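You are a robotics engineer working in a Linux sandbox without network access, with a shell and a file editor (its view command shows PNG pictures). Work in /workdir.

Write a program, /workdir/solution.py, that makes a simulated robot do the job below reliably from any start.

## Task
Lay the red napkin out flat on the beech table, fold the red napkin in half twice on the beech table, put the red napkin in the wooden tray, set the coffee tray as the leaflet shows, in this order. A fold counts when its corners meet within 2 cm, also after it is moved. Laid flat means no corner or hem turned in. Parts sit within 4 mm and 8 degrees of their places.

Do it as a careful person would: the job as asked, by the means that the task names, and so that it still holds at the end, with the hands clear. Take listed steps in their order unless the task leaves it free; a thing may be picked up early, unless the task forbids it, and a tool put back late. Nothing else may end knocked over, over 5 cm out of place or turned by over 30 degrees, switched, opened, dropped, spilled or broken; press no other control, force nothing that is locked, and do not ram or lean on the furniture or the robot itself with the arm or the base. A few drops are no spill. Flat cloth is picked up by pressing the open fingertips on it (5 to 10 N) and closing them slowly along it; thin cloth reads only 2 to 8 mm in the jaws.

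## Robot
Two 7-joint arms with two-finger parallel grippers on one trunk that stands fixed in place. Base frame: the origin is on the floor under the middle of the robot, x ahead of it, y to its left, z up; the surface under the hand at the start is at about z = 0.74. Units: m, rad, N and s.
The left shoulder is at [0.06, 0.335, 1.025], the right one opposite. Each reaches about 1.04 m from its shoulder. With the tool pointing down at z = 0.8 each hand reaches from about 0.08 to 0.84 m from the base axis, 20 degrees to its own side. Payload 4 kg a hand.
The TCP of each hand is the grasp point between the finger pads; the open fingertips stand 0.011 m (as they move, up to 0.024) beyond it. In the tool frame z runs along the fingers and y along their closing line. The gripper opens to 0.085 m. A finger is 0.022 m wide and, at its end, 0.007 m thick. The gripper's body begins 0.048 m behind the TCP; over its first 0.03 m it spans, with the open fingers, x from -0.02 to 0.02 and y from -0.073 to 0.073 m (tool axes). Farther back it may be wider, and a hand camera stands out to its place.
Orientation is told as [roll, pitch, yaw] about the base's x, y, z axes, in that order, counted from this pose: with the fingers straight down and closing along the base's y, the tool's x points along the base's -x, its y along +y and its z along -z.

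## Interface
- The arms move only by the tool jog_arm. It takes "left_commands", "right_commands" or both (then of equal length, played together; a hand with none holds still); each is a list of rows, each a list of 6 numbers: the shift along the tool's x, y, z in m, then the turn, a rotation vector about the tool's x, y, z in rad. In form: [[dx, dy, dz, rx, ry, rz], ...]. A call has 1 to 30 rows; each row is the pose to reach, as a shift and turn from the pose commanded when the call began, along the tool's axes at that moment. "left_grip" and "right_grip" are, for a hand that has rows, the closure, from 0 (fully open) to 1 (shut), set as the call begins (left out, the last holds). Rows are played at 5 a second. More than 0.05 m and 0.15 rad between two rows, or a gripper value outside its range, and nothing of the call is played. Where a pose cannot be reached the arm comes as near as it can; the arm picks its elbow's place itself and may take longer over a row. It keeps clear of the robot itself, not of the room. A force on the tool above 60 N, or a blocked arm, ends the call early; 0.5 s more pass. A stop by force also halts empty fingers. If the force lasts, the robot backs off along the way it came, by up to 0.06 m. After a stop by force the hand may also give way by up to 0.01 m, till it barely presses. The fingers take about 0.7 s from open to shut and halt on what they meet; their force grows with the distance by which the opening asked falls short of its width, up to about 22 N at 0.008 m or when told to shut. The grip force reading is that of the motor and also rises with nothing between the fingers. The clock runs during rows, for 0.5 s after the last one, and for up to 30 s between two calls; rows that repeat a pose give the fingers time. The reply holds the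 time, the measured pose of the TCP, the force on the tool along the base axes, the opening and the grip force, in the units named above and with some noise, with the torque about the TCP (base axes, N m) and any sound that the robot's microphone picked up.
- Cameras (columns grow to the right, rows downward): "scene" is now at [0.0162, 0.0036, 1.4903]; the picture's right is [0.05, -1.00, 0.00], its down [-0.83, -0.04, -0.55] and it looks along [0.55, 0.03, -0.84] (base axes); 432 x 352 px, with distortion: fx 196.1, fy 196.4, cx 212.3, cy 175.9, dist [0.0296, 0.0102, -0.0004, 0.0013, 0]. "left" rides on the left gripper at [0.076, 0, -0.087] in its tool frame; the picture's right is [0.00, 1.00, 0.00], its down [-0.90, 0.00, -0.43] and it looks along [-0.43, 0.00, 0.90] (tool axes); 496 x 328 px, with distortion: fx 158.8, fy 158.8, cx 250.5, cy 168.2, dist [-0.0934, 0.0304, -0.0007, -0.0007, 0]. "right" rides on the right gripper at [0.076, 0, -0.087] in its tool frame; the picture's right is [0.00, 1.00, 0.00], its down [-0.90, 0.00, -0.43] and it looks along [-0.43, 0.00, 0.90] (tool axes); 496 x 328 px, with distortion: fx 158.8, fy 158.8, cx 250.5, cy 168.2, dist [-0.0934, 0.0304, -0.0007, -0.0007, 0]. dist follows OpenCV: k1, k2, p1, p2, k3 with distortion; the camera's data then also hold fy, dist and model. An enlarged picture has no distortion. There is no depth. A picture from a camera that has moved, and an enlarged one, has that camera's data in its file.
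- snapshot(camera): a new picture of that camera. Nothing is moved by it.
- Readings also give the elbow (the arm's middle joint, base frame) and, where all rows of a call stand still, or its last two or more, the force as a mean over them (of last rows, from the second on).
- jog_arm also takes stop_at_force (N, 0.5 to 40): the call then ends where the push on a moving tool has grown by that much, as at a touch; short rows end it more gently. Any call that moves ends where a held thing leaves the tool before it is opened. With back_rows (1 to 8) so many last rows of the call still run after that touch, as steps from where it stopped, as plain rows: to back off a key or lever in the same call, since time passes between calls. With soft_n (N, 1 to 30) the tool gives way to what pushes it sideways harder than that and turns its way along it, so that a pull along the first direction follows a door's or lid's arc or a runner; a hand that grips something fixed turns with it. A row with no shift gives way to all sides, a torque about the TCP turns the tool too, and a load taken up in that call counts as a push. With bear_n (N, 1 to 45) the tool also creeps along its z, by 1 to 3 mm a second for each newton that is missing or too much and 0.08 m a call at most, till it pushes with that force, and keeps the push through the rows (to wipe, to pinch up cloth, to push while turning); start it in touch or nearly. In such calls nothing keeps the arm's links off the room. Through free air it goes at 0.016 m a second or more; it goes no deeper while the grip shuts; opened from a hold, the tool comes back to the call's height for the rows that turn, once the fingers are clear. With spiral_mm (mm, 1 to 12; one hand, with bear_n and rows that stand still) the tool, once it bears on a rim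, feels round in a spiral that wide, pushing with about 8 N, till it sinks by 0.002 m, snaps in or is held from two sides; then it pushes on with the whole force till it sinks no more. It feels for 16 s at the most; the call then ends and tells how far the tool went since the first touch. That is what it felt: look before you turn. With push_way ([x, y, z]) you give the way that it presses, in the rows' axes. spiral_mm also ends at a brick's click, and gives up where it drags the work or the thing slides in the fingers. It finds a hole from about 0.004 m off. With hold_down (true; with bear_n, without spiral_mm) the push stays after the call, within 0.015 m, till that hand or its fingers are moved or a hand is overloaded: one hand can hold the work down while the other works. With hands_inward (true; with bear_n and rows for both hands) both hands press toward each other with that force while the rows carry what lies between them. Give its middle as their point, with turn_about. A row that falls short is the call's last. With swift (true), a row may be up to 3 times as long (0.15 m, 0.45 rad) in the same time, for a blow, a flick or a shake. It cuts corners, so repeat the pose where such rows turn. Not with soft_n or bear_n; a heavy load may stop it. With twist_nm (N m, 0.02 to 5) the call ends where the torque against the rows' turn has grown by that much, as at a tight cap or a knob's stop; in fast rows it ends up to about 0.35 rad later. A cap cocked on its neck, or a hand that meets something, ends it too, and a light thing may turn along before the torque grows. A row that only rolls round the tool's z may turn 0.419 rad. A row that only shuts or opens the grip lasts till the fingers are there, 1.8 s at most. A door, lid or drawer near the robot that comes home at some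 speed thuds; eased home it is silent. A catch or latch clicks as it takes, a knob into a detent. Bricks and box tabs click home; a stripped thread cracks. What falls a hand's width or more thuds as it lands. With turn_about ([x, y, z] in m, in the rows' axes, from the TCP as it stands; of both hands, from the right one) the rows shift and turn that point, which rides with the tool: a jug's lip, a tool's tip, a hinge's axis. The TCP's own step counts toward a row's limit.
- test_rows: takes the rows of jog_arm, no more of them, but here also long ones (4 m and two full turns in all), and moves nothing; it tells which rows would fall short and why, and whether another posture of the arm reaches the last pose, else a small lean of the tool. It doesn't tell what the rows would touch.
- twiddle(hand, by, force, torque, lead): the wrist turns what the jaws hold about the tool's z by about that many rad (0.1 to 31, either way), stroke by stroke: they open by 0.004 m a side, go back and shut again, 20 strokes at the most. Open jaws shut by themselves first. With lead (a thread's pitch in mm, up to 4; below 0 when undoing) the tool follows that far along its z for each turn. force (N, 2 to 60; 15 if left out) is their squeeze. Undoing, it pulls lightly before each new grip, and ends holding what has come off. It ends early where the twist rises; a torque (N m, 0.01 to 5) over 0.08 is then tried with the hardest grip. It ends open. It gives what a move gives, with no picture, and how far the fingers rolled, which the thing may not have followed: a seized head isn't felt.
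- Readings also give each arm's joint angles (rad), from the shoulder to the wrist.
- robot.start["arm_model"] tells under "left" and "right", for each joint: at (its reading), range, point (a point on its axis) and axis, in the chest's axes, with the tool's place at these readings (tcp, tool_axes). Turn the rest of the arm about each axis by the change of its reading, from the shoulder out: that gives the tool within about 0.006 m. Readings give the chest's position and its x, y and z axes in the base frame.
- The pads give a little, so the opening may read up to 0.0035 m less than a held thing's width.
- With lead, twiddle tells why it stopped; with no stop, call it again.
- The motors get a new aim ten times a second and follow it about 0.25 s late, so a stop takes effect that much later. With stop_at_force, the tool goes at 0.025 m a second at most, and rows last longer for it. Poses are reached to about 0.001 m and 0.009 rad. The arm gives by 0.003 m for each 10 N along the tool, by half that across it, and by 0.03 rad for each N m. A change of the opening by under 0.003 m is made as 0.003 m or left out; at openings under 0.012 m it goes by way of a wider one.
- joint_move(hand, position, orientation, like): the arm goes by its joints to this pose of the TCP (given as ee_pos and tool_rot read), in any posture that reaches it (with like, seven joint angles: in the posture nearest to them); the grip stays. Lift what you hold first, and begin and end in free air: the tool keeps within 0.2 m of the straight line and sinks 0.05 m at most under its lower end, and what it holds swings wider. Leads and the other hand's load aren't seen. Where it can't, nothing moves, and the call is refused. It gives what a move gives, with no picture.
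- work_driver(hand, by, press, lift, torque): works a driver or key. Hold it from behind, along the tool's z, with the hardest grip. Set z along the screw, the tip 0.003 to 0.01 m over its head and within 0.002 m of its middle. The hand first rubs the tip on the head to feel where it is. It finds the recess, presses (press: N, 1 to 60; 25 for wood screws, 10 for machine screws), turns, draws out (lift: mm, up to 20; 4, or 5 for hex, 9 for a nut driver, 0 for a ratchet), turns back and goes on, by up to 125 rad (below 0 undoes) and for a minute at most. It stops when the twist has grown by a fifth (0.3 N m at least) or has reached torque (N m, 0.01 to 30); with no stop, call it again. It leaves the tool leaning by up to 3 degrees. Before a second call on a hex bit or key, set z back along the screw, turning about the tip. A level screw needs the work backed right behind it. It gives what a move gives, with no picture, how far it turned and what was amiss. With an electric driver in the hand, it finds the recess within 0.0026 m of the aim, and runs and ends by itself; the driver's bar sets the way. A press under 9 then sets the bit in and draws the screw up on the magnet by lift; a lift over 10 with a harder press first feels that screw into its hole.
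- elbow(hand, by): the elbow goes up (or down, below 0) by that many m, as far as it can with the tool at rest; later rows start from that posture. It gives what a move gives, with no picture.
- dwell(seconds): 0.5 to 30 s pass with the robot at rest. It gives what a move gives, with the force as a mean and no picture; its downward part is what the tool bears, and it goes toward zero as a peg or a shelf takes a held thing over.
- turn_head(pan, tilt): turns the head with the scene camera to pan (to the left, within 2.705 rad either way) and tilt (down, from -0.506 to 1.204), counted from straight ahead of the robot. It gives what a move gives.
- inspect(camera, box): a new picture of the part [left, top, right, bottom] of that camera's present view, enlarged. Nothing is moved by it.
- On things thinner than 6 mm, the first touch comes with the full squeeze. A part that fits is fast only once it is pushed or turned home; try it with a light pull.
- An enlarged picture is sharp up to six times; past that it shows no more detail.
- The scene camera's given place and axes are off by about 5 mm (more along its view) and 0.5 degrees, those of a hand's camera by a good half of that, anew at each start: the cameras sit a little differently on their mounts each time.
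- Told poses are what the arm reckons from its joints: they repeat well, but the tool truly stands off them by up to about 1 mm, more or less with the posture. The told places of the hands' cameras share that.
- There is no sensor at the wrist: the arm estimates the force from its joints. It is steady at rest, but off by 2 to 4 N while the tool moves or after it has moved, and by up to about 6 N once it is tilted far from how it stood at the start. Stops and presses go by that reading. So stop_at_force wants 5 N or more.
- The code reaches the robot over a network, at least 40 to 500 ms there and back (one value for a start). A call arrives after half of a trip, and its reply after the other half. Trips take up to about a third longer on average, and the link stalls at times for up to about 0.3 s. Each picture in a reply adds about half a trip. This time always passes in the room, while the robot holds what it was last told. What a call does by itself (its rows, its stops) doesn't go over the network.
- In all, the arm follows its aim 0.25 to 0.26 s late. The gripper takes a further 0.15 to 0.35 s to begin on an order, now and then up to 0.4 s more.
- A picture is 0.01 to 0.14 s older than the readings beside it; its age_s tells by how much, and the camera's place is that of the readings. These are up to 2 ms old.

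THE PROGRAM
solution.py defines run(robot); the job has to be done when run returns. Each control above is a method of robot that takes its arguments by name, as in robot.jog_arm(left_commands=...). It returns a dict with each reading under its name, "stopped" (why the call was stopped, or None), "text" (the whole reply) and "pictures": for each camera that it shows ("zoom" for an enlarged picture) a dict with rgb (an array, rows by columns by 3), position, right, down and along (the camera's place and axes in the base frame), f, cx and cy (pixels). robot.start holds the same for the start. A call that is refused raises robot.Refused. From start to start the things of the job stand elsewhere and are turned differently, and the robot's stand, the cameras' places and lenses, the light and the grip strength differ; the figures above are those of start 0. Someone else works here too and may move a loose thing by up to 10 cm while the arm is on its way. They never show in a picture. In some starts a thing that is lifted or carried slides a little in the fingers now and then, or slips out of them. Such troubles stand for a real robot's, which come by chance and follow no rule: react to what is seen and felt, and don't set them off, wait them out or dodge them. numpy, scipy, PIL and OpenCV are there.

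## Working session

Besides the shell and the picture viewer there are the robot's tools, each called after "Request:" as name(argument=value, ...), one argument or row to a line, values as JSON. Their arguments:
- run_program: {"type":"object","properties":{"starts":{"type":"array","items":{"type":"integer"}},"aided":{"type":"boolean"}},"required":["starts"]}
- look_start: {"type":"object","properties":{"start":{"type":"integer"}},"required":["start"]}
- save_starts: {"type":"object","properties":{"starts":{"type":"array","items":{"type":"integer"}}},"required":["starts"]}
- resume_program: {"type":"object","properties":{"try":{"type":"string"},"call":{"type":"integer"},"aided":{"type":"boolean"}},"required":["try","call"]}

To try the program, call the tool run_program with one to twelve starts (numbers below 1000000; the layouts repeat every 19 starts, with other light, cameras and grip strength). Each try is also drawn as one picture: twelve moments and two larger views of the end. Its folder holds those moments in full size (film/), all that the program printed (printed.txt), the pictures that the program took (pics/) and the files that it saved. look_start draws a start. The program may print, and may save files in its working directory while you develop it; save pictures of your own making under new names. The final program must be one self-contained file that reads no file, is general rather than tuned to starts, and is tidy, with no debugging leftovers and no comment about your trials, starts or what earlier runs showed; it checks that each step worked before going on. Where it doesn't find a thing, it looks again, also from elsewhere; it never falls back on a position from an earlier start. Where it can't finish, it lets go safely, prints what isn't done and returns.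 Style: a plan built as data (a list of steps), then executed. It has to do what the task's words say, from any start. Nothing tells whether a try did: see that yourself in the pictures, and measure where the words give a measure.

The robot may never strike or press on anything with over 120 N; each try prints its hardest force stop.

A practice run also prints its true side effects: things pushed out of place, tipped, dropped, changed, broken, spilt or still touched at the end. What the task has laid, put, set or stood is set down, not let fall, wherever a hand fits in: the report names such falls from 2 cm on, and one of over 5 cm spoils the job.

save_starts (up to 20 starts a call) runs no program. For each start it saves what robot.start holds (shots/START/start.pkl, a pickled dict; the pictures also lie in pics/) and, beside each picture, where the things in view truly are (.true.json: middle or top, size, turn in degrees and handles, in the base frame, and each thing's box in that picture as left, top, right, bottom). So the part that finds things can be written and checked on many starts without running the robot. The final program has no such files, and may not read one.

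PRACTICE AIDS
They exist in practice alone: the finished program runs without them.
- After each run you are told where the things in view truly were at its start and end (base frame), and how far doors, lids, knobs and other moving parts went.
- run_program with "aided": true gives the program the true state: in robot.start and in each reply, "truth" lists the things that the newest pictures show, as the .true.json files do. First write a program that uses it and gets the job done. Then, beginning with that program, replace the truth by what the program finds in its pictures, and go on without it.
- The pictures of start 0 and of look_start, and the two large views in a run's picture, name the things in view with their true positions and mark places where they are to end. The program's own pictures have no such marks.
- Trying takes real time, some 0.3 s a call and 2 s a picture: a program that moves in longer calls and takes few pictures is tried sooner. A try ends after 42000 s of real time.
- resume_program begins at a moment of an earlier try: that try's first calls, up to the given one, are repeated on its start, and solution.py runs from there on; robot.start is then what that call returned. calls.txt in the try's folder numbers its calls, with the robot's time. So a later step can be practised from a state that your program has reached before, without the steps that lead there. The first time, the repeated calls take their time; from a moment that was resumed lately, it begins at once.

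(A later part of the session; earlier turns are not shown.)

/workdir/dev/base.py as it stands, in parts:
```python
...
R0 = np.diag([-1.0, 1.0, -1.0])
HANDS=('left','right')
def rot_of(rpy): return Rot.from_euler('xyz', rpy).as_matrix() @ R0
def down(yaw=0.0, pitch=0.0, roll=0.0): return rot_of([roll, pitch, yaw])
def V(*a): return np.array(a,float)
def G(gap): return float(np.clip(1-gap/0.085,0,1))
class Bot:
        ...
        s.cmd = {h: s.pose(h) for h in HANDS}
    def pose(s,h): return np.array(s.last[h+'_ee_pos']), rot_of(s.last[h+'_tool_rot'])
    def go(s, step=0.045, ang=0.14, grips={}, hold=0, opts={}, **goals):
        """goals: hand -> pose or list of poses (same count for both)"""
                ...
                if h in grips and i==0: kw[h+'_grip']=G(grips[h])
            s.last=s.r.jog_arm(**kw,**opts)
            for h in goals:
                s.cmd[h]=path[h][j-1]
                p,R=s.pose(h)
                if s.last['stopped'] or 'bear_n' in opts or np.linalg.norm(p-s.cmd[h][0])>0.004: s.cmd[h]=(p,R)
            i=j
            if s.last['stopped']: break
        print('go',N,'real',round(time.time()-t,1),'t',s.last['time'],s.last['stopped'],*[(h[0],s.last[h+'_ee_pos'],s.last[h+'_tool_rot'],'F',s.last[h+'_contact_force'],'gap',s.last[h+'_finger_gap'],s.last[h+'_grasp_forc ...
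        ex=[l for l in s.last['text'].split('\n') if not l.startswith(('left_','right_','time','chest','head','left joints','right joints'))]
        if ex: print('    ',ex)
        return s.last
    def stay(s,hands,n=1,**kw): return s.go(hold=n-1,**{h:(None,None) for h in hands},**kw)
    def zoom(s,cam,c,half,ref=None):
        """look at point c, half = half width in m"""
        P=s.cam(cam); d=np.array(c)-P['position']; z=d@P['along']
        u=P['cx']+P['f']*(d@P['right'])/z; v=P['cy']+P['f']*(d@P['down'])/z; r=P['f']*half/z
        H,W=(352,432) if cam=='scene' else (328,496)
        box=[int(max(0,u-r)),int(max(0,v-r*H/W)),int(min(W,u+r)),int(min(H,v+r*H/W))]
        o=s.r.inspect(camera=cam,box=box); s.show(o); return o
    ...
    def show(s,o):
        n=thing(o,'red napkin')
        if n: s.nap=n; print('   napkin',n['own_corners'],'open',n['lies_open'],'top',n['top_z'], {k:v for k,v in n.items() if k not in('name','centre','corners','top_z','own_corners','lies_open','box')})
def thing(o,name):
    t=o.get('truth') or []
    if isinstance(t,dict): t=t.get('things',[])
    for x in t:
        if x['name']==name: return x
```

View /tmp/m0.png

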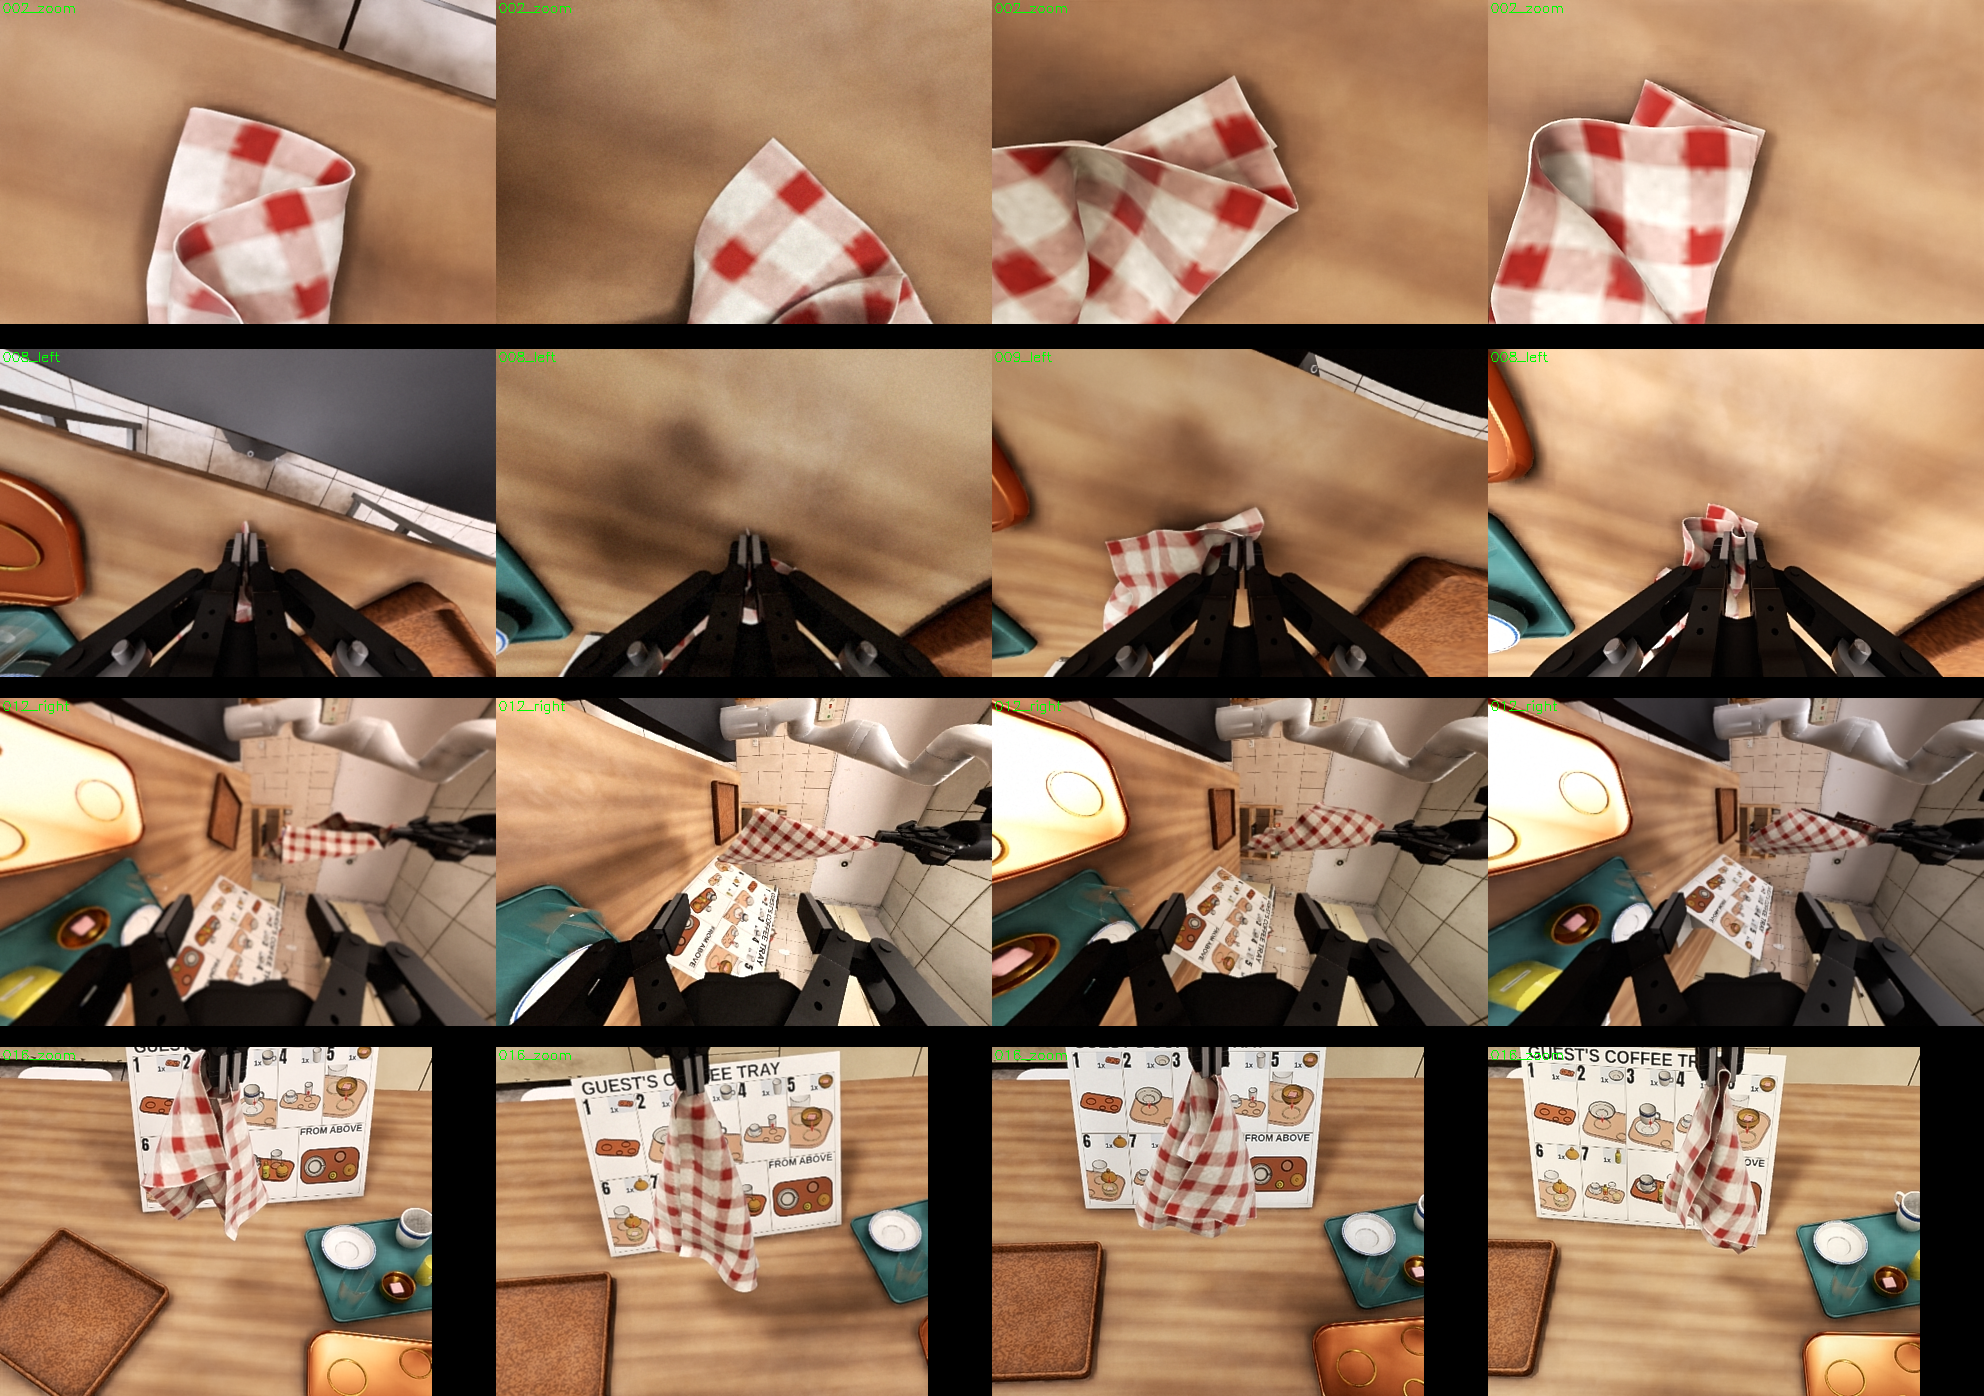

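```bash
cd /workdir; which gcc cc clang g++ tcc; python3 -c "import numba" ; pip list 2>/dev/null | head -30; cat > dev/vis.py <<'E'
import numpy as np, cv2, json, pickle
def load(path):
    p=json.load(open(path[:-4]+'.json')); 
    for k in ('position','right','down','along'): p[k]=np.array(p[k])
    p['rgb']=cv2.imread(path)[:,:,::-1].copy(); return p
def project(P,X):
    d=np.asarray(X,float)-P['position']; z=d@P['along']; x=(d@P['right'])/z; y=(d@P['down'])/z
    if P.get('dist') is not None:
        k1,k2,p1,p2,k3=P['dist']; r=x*x+y*y; s=1+r*(k1+r*(k2+r*k3))
        x,y=x*s+2*p1*x*y+p2*(r+2*x*x), y*s+p1*(r+2*y*y)+2*p2*x*y
    return np.stack([P['cx']+P['f']*x,P['cy']+P.get('fy',P['f'])*y],-1)
class Top:
    def __init__(s,P,x0,x1,y0,y1,res=0.001,z=0.741):
        s.x1,s.y1,s.res=x1,y1,res
        xs=x1-res*np.arange(int((x1-x0)/res)); ys=y1-res*np.arange(int((y1-y0)/res))
        s.X,s.Y=np.meshgrid(xs,ys,indexing='ij')
        uv=project(P,np.dstack([s.X,s.Y,np.full_like(s.X,z)])).astype(np.float32)
        H,W=P['rgb'].shape[:2]
        s.seen=(uv[...,0]>=0)&(uv[...,0]<=W-1)&(uv[...,1]>=0)&(uv[...,1]<=H-1)
        s.rgb=cv2.remap(P['rgb'],uv[...,0],uv[...,1],cv2.INTER_LINEAR)
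    def xy(s,cr): cr=np.asarray(cr,float); return np.stack([s.x1-cr[...,1]*s.res,s.y1-cr[...,0]*s.res],-1)
    def px(s,xy): xy=np.asarray(xy,float); return np.stack([(s.y1-xy[...,1])/s.res,(s.x1-xy[...,0])/s.res],-1)
E
cat > /tmp/a.py <<'E'
import sys; sys.path.insert(0,'dev')
from vis import *
import glob
ims=[]
for f in sorted(glob.glob('runs/003*/pics/002_zoom.png'))+sorted(glob.glob('runs/003*/pics/016_zoom.png')):
    P=load(f); im=cv2.GaussianBlur(P['rgb'].astype(np.float32),(0,0),1)+4
    gb=np.log(im[...,1]/im[...,2]); rg=np.log(im[...,0]/im[...,1])
    a=np.clip(gb*400+60,0,255).astype(np.uint8)
    ims.append(cv2.resize(cv2.applyColorMap(a,cv2.COLORMAP_JET),(400,280)))
for i in (0,3,8,16):
    P=pickle.load(open(f'shots/{i}/start.pkl','rb'))['pictures']['scene']
    T=Top(P,0.1,0.94,-0.6,0.6,0.003); im=T.rgb.astype(np.float32)+4
    gb=np.log(im[...,1]/im[...,2]); a=np.clip(gb*400+60,0,255).astype(np.uint8)
    ims.append(cv2.resize(cv2.applyColorMap(a,cv2.COLORMAP_JET),(400,280)))
for i in (0,3,8,16):
    P=pickle.load(open(f'shots/{i}/start.pkl','rb'))['pictures']['scene']
    T=Top(P,0.1,0.94,-0.6,0.6,0.003); ims.append(cv2.resize(T.rgb[...,::-1],(400,280)))
cv2.imwrite('/tmp/m0.png',np.vstack([np.hstack(ims[r*4:r*4+4]) for r in range(4)]))
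E
python3 /tmp/a.py
```

```text
which: no gcc in (/usr/local/sbin:/usr/local/bin:/usr/sbin:/usr/bin:/sbin:/bin)
which: no cc in (/usr/local/sbin:/usr/local/bin:/usr/sbin:/usr/bin:/sbin:/bin)
which: no clang in (/usr/local/sbin:/usr/local/bin:/usr/sbin:/usr/bin:/sbin:/bin)
which: no g++ in (/usr/local/sbin:/usr/local/bin:/usr/sbin:/usr/bin:/sbin:/bin)
which: no tcc in (/usr/local/sbin:/usr/local/bin:/usr/sbin:/usr/bin:/sbin:/bin)
Traceback (most recent call last):
  File "<string>", line 1, in <module>
    import numba
ModuleNotFoundError: No module named 'numba'
```

View /tmp/m0.png

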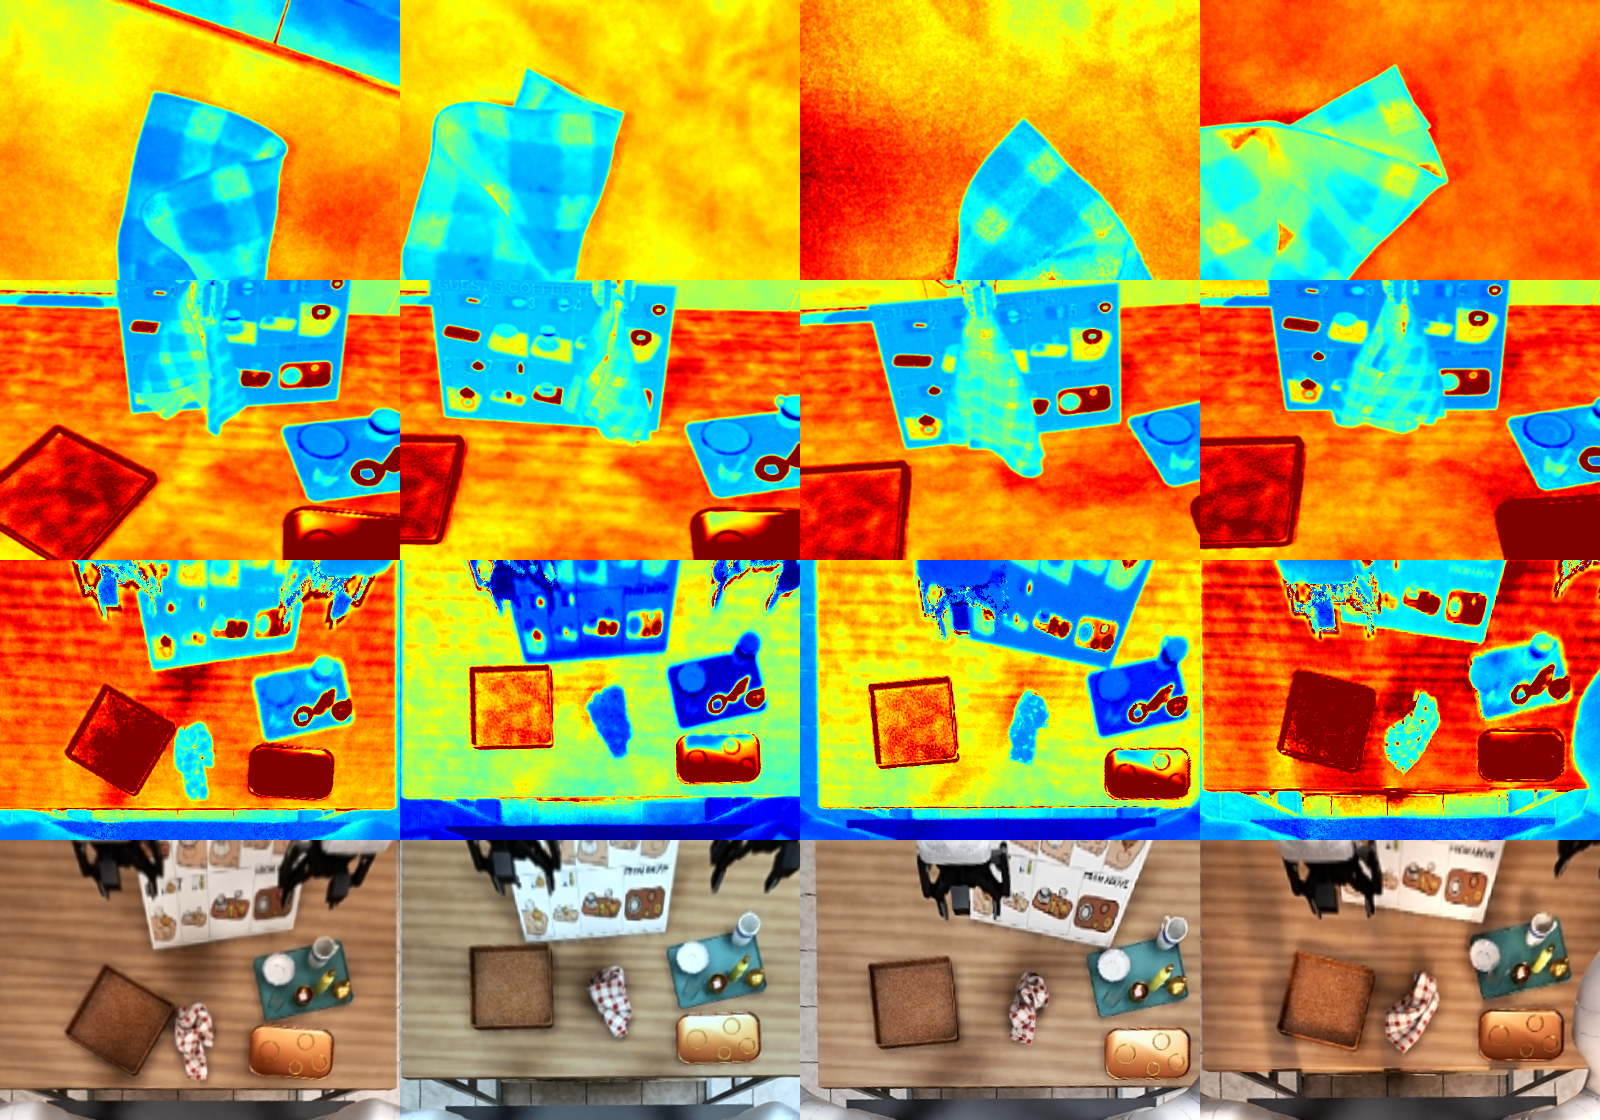

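```bash
cd /workdir; cat > /tmp/a.py <<'E'
import pickle,numpy as np
for i in range(19):
    s=pickle.load(open(f'shots/{i}/start.pkl','rb'))
    print(i,s['left_joint angles'],s['right_joint angles'],s['head pan, tilt'],s['left_tool_rot'][2],s['right_tool_rot'][2])
E
python3 /tmp/a.py
python3 - <<'E'
s=open('/workdir/dev/base.py').read()
s=s.replace("HANDS=('left','right')","HANDS=('left','right')\nLOG=open('log.txt','a')\ndef log(*a): print(*a,file=LOG,flush=True)\n")
s=s.replace("print('go'","log('go'").replace("print('    ',ex)","log('    ',ex)").replace("print('   napkin'","log('   napkin'")
open('/workdir/dev/base.py','w').write(s)
E
cat > dev/e2.py <<'E'
TZ=0.74; L=0.265
def U(a): return np.array([np.cos(a),np.sin(a)])
def ang(v): return np.arctan2(v[1],v[0])
def tip(gap): return float(np.interp(gap,[0,0.03,0.05,0.07,0.085],[0.0245,0.0235,0.0215,0.0165,0.011]))
def yaw_for(h,theta):
    """camera on the cloth's side if the wrist allows"""
    y=(theta+np.pi)%(2*np.pi)
    if h=='left':
        if y>2*np.pi-0.3: y-=2*np.pi
        if y>4.7: y-=np.pi
    else:
        if y>0.3: y-=2*np.pi
        if y<-4.7: y+=np.pi
    return y
class B2(Bot):
    def __init__(s,robot):
        super().__init__(robot); s.yaw={h:s.last[h+'_tool_rot'][2] for h in HANDS}
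    def mv(s,grips={},opts={},hold=0,step=0.045,**goals):
        """goals: hand -> list of (pos,yaw); turns the long way as told"""
        goals={h:(g if isinstance(g,list) else [g]) for h,g in goals.items()}
        m=len(next(iter(goals.values()))); out={h:[] for h in goals}
        cur={h:(s.cmd[h][0],s.yaw[h]) for h in goals}
        for k in range(m):
            nx={h:(cur[h][0] if goals[h][k][0] is None else np.array(goals[h][k][0],float), cur[h][1] if goals[h][k][1] is None else goals[h][k][1]) for h in goals}
            n=max(1+int(abs(nx[h][1]-cur[h][1])/2.0) for h in goals)
            for i in range(n):
                t=(i+1)/n
                for h in goals: out[h].append((cur[h][0]*(1-t)+nx[h][0]*t,down(cur[h][1]*(1-t)+nx[h][1]*t)))
            cur=nx
        for h in goals: s.yaw[h]=cur[h][1]
        return s.go(grips=grips,opts=opts,hold=hold,step=step,**out)
    def pinch(s,pts,gap=0.03):
        s.mv(**{h:(V(*p,TZ+tip(gap)+0.002),None) for h,p in pts.items()})
        s.stay(list(pts),4,opts=dict(bear_n=7))
        s.stay(list(pts),4,opts=dict(bear_n=7),grips={h:0 for h in pts})
    def look(s,area,tag):
        x0,x1,y0,y1=area
        P=s.zoom('scene',V((x0+x1)/2,(y0+y1)/2,TZ),0.29)['pictures']['zoom']
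        T=Top(P,x0,x1,y0,y1,0.0015)
        im=cv2.GaussianBlur(T.rgb.astype(np.float32),(0,0),0.8)+4
        gb=np.log(im[...,1]/im[...,2]); rg=np.log(im[...,0]/im[...,1])
        f=gb-0.2*rg; ref=np.percentile(f[T.seen],65); rref=np.median(rg[T.seen])
        m=((f<ref-0.115)&T.seen&(im[...,0]>60)&(rg>rref-0.5)).astype(np.uint8)
        m=cv2.morphologyEx(m,cv2.MORPH_OPEN,np.ones((2,2)))
        red=(rg>rref+0.45)&(m>0)
        n,lab=cv2.connectedComponents(m); k=np.bincount(lab[red],minlength=n)[1:].argmax()+1
        c=max(cv2.findContours((lab==k).astype(np.uint8),cv2.RETR_EXTERNAL,cv2.CHAIN_APPROX_NONE)[0],key=len)
        o=T.rgb[...,::-1].copy(); cv2.drawContours(o,[c],-1,(255,0,0),1)
        for i,q in enumerate(s.nap['own_corners']): cv2.putText(o,str(i),tuple(int(v) for v in T.px(q[:2])+[-4,4]),0,0.45,(0,160,0),2)
        cv2.imwrite(f'top_{tag}.png',o)
        return T.xy(c[:,0,:])
def corner_at(C,i,r=0.02):
    d=np.linalg.norm(C-C[i],axis=1); n=len(C)
    a=next(C[(i+k)%n] for k in range(n) if d[(i+k)%n]>r); b=next(C[(i-k)%n] for k in range(n) if d[(i-k)%n]>r)
    a=(a-C[i])/np.linalg.norm(a-C[i]); b=(b-C[i])/np.linalg.norm(b-C[i])
    return ang(a+b), np.degrees(np.arccos(a@b))
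LIKE={'left':[-0.037,0.6,-0.745,1.335,0.403,1.356,2.438],'right':[-0.342,0.578,-1.007,1.484,0.492,1.351,2.442]}
def run(robot):
    b=B2(robot); b.show(robot.start); S=robot.start
    if S['right_joint angles'][6]<0 or abs(S['right_joint angles'][4])>1.5:
        b.last=robot.joint_move(hand='right',position=[0.45,-0.25,1.05],orientation=[0,0,0],like=LIKE['right']); b.cmd['right']=b.pose('right'); b.yaw['right']=0; log(b.last['text'])
    tab=thing(S,'beech table'); front=tab['top'][0]-0.395; left=tab['top'][1]+0.615
    W=thing(S,'wooden tray'); wc=np.array(W['centre'][:2]); wy=np.radians(W['yaw'])
    yR=max(thing(S,'copper coffee tray')['centre'][1]+0.13,thing(S,'crockery tray')['centre'][1]+0.15)
    half=0.12*(abs(np.cos(wy))+abs(np.sin(wy)))
    sh=min(left-0.015-half-wc[1], yR+0.48-(wc[1]-half))
    park=(V(0.35,yR-0.12,1.0),-1.2)
    if sh>0.02:
        a=wy+np.pi
        a=(a-np.pi/4)%(np.pi/2)+np.pi/4
        p=wc+0.1165*U(a); yw=a+np.pi/2
        b.mv(left=[(V(*p,0.92),yw),(V(*p,0.775),None)],right=[park,park],grips={'left':0.05},opts=dict(swift=True),hold=1)
        b.stay(['left'],1,grips={'left':0})
        b.mv(left=[(V(*p,0.777),None),(V(p[0],p[1]+sh,0.777),None),(V(p[0],p[1]+sh,0.775),None)],step=0.03)
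        b.stay(['left'],1,grips={'left':0.04})
        b.mv(left=(V(p[0],p[1]+sh,0.9),None))
    else: sh=0; b.mv(right=park,left=(V(0.4,0.35,1.0),1.5),opts=dict(swift=True))
    yL=wc[1]+sh-half; yc=(yL+yR)/2; area=(front+0.004,front+0.40,yR,yL); xc=front+0.15
    log('area',area)
    C=b.look(area,'0')
    c=np.array(b.nap['own_corners'])[3,:2]; i=np.linalg.norm(C-c,axis=1).argmin(); off=C[i]-c; log('offset',off)
    th=ang(np.array(b.nap['centre'][:2])-c); p=c+0.010*U(th)
    b.mv(left=(V(*p,0.88),yaw_for('left',th)),grips={'left':0.03},opts=dict(swift=True),hold=1)
    b.zoom('left',V(*p,TZ),0.10)
    b.pinch({'left':p})
    b.mv(left=[(V(*(p+0.05*U(th)),0.88),None),(V(xc,yR+0.10,1.15),np.pi/2)],hold=1)
    b.zoom('scene',V(xc,yR+0.1,0.95),0.25)
    A=V(xc,yR+0.44)
    b.mv(left=[(V(xc,yR+0.10,1.13),None),(V(xc,yR+0.38,0.83),None),(V(*A,0.80),None)],step=0.035)
    C=b.look(area,'1')
    d=np.linalg.norm(C-A,axis=1); i=d.argmax(); T=C[i]; u=(T-A)/d[i]; lat=(C-A)@V(-u[1],u[0])
    ring=np.abs(np.linalg.norm(C-T,axis=1)-0.075)<0.003
    j=np.where(ring)[0][np.abs(lat[ring]).argmax()]; P=C[j]
    th=ang(A-P)*0+ang((A-P)/np.linalg.norm(A-P)+0.5*(A+u*((P-A)@u)-P)/abs(lat[j])); p=P+0.010*U(th)
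    span=np.hypot(np.linalg.norm(p-A),0.035); log('P',P,'span',span)
    b.mv(right=(V(*p,0.88),yaw_for('right',th)),grips={'right':0.03},opts=dict(swift=True),hold=1)
    b.zoom('right',V(*p,TZ),0.14)
    b.pinch({'right':p})
    y1=yc-span/2; y2=yc+span/2; x0=front+0.05
    b.mv(right=[(V(*p,0.85),None),(V(x0,y1,1.04),-np.pi/2)],left=[(V(*A,0.86),None),(V(x0,y2,1.04),None)],hold=2)
    b.zoom('scene',V(x0,yc,0.92),0.25)
    x1=front+0.29
    b.mv(right=[(V(x0+0.02,y1,0.98),None),(V(x1-0.04,y1,0.81),None),(V(x1,y1,0.785),None)],left=[(V(x0+0.02,y2,0.98),None),(V(x1-0.04,y2,0.81),None),(V(x1,y2,0.785),None)],step=0.035)
    C=b.look(area,'2'); A=V(x1,y2)
    i=C[:,0].argmin(); th,an=corner_at(C,i); p=C[i]+0.012*U(th); log('tip',C[i],np.degrees(th),an,'from A',np.linalg.norm(C[i]-A))
    b.stay(['right'],1,grips={'right':0.03})
    b.mv(right=[(V(x1,y1,0.88),None),(V(*p,0.88),yaw_for('right',th))],opts=dict(swift=True),hold=1)
    b.zoom('right',V(*p,TZ),0.14)
    b.pinch({'right':p})
    span=min(np.linalg.norm(p-A),0.25)
    y1=yc-span/2; y2=yc+span/2; x0=front+0.02
    b.mv(right=[(V(*p,0.88),None),(V(x0,y1,1.05),-0.7)],left=[(V(*A,0.88),None),(V(x0,y2,1.05),0.7)],hold=2)
    b.zoom('scene',V(x0,yc,0.92),0.25)
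    x1=front+0.31
    b.mv(right=[(V(x0,y1,1.02),None),(V(x1-0.05,y1,0.79),None),(V(x1,y1,0.768),None)],left=[(V(x0,y2,1.02),None),(V(x1-0.05,y2,0.79),None),(V(x1,y2,0.768),None)],step=0.035)
    b.look(area,'3')
    b.stay(HANDS,1,grips={'left':0.04,'right':0.04})
    b.mv(right=[(V(x1,y1,0.86),None),(V(x1-0.05,y1-0.15,0.95),None)],left=[(V(x1,y2,0.86),None),(V(x1-0.05,y2+0.15,0.95),None)])
    b.look(area,'4')
    print(b.nap['own_corners'],b.nap['lies_open'],b.nap['top_z'])
E
cat dev/base.py dev/vis.py dev/e2.py > solution.py; python3 -c "import solution"
```

```text
0 [-0.037, 0.6, -0.745, 1.335, 0.403, 1.356, 2.438] [-0.342, 0.578, -1.007, 1.484, 0.492, 1.351, 2.442] [0.051, 0.99] -0.002 0.0
1 [-0.051, 0.354, -0.752, 1.408, 0.241, 1.471, 2.449] [-0.511, 0.714, -1.065, 1.41, 0.625, 1.377, 2.574] [0.054, 1.016] 0.0 -0.002
2 [-0.005, 0.387, -0.744, 1.401, 0.26, 1.45, 2.409] [-0.892, 0.593, -1.564, 1.553, 0.595, 1.581, 2.48] [-0.101, 0.977] -0.002 0.0
3 [0.016, 0.576, -0.682, 1.265, 0.356, 1.419, 2.473] [-0.548, 0.56, -1.264, 1.415, 0.531, 1.543, 2.463] [-0.042, 0.972] 0.0 0.0
4 [0.74, 0.41, 0.243, 1.41, -0.099, 1.332, 2.649] [-0.742, 0.559, -1.222, 1.534, 0.529, 1.419, 2.627] [-0.115, 0.993] 0.0 -0.002
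5 [0.731, 0.354, -0.077, 1.487, 0.03, 1.3, 2.33] [0.471, 0.339, 0.983, 1.557, -0.283, 1.398, -2.608] [-0.204, 1.011] 0.0 0.002
6 [-0.105, 0.48, -0.651, 1.384, 0.29, 1.372, 2.592] [0.503, 0.63, 0.925, 1.398, -0.503, 1.358, -2.707] [-0.023, 0.988] 0.0 0.0
7 [0.108, 0.333, -0.532, 1.415, 0.169, 1.438, 2.503] [-0.314, 0.534, -0.873, 1.557, 0.422, 1.248, 2.515] [0.03, 0.941] 0.0 -0.002
8 [0.391, 0.466, -0.346, 1.367, 0.157, 1.335, 2.403] [0.464, 0.517, 1.107, 1.422, -0.461, 1.478, -2.512] [-0.115, 1.054] 0.0 0.0
9 [-0.08, 0.278, -0.646, 1.525, 0.169, 1.395, 2.564] [-0.7, 0.583, -1.403, 1.492, 0.574, 1.545, 2.454] [0.049, 1.023] 0.0 0.0
10 [0.218, 0.326, -0.393, 1.393, 0.124, 1.447, 2.534] [2.016, -0.67, 1.318, 1.667, 0.649, 1.649, 2.436] [-0.098, 0.976] 0.0 -0.002
11 [-0.105, 0.264, -0.651, 1.546, 0.161, 1.386, 2.587] [-0.588, 0.641, -1.347, 1.515, 0.627, 1.482, 2.37] [0.028, 0.984] -0.002 -0.002
12 [0.131, 0.34, -0.518, 1.396, 0.168, 1.449, 2.498] [-0.19, 0.522, -0.843, 1.328, 0.384, 1.457, 2.513] [0.038, 1.049] -0.002 -0.001
13 [-0.143, 0.52, -0.744, 1.407, 0.353, 1.347, 2.531] [-0.44, 0.672, -0.963, 1.415, 0.552, 1.337, 2.599] [0.005, 0.918] 0.002 0.0
14 [0.099, 0.6, -0.572, 1.3, 0.321, 1.332, 2.473] [-0.792, 0.688, -1.531, 1.635, 0.693, 1.497, 2.351] [-0.129, 1.03] 0.0 -0.002
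15 [-0.091, 0.375, -0.457, 1.468, 0.168, 1.337, 2.763] [-0.529, 0.588, -1.19, 1.548, 0.552, 1.382, 2.433] [0.084, 0.988] 0.0 -0.002
16 [0.148, 0.407, -0.565, 1.449, 0.22, 1.349, 2.416] [0.513, 0.752, 1.166, 1.361, -0.688, 1.456, -2.524] [-0.019, 0.951] 0.0 0.0
17 [-0.195, 0.555, -0.829, 1.442, 0.41, 1.323, 2.482] [-0.77, 0.644, -1.497, 1.576, 0.644, 1.522, 2.396] [-0.038, 0.81] 0.002 0.0
18 [-0.148, 0.487, -0.665, 1.482, 0.307, 1.278, 2.592] [-0.363, 0.588, -1.033, 1.503, 0.511, 1.342, 2.428] [0.044, 0.96] 0.0 0.0
```

```bash
cd /workdir; sed -i "s/if S\['right_joint angles'\]\[6\]<0 or abs(S\['right_joint angles'\]\[4\])>1.5:/if np.abs(np.array(S['right_joint angles'])-LIKE['right']).max()>1.5:/" dev/e2.py; cat dev/base.py dev/vis.py dev/e2.py > solution.py; python3 -c "import solution"; rm -f log.txt
```

```text
(no output)
```

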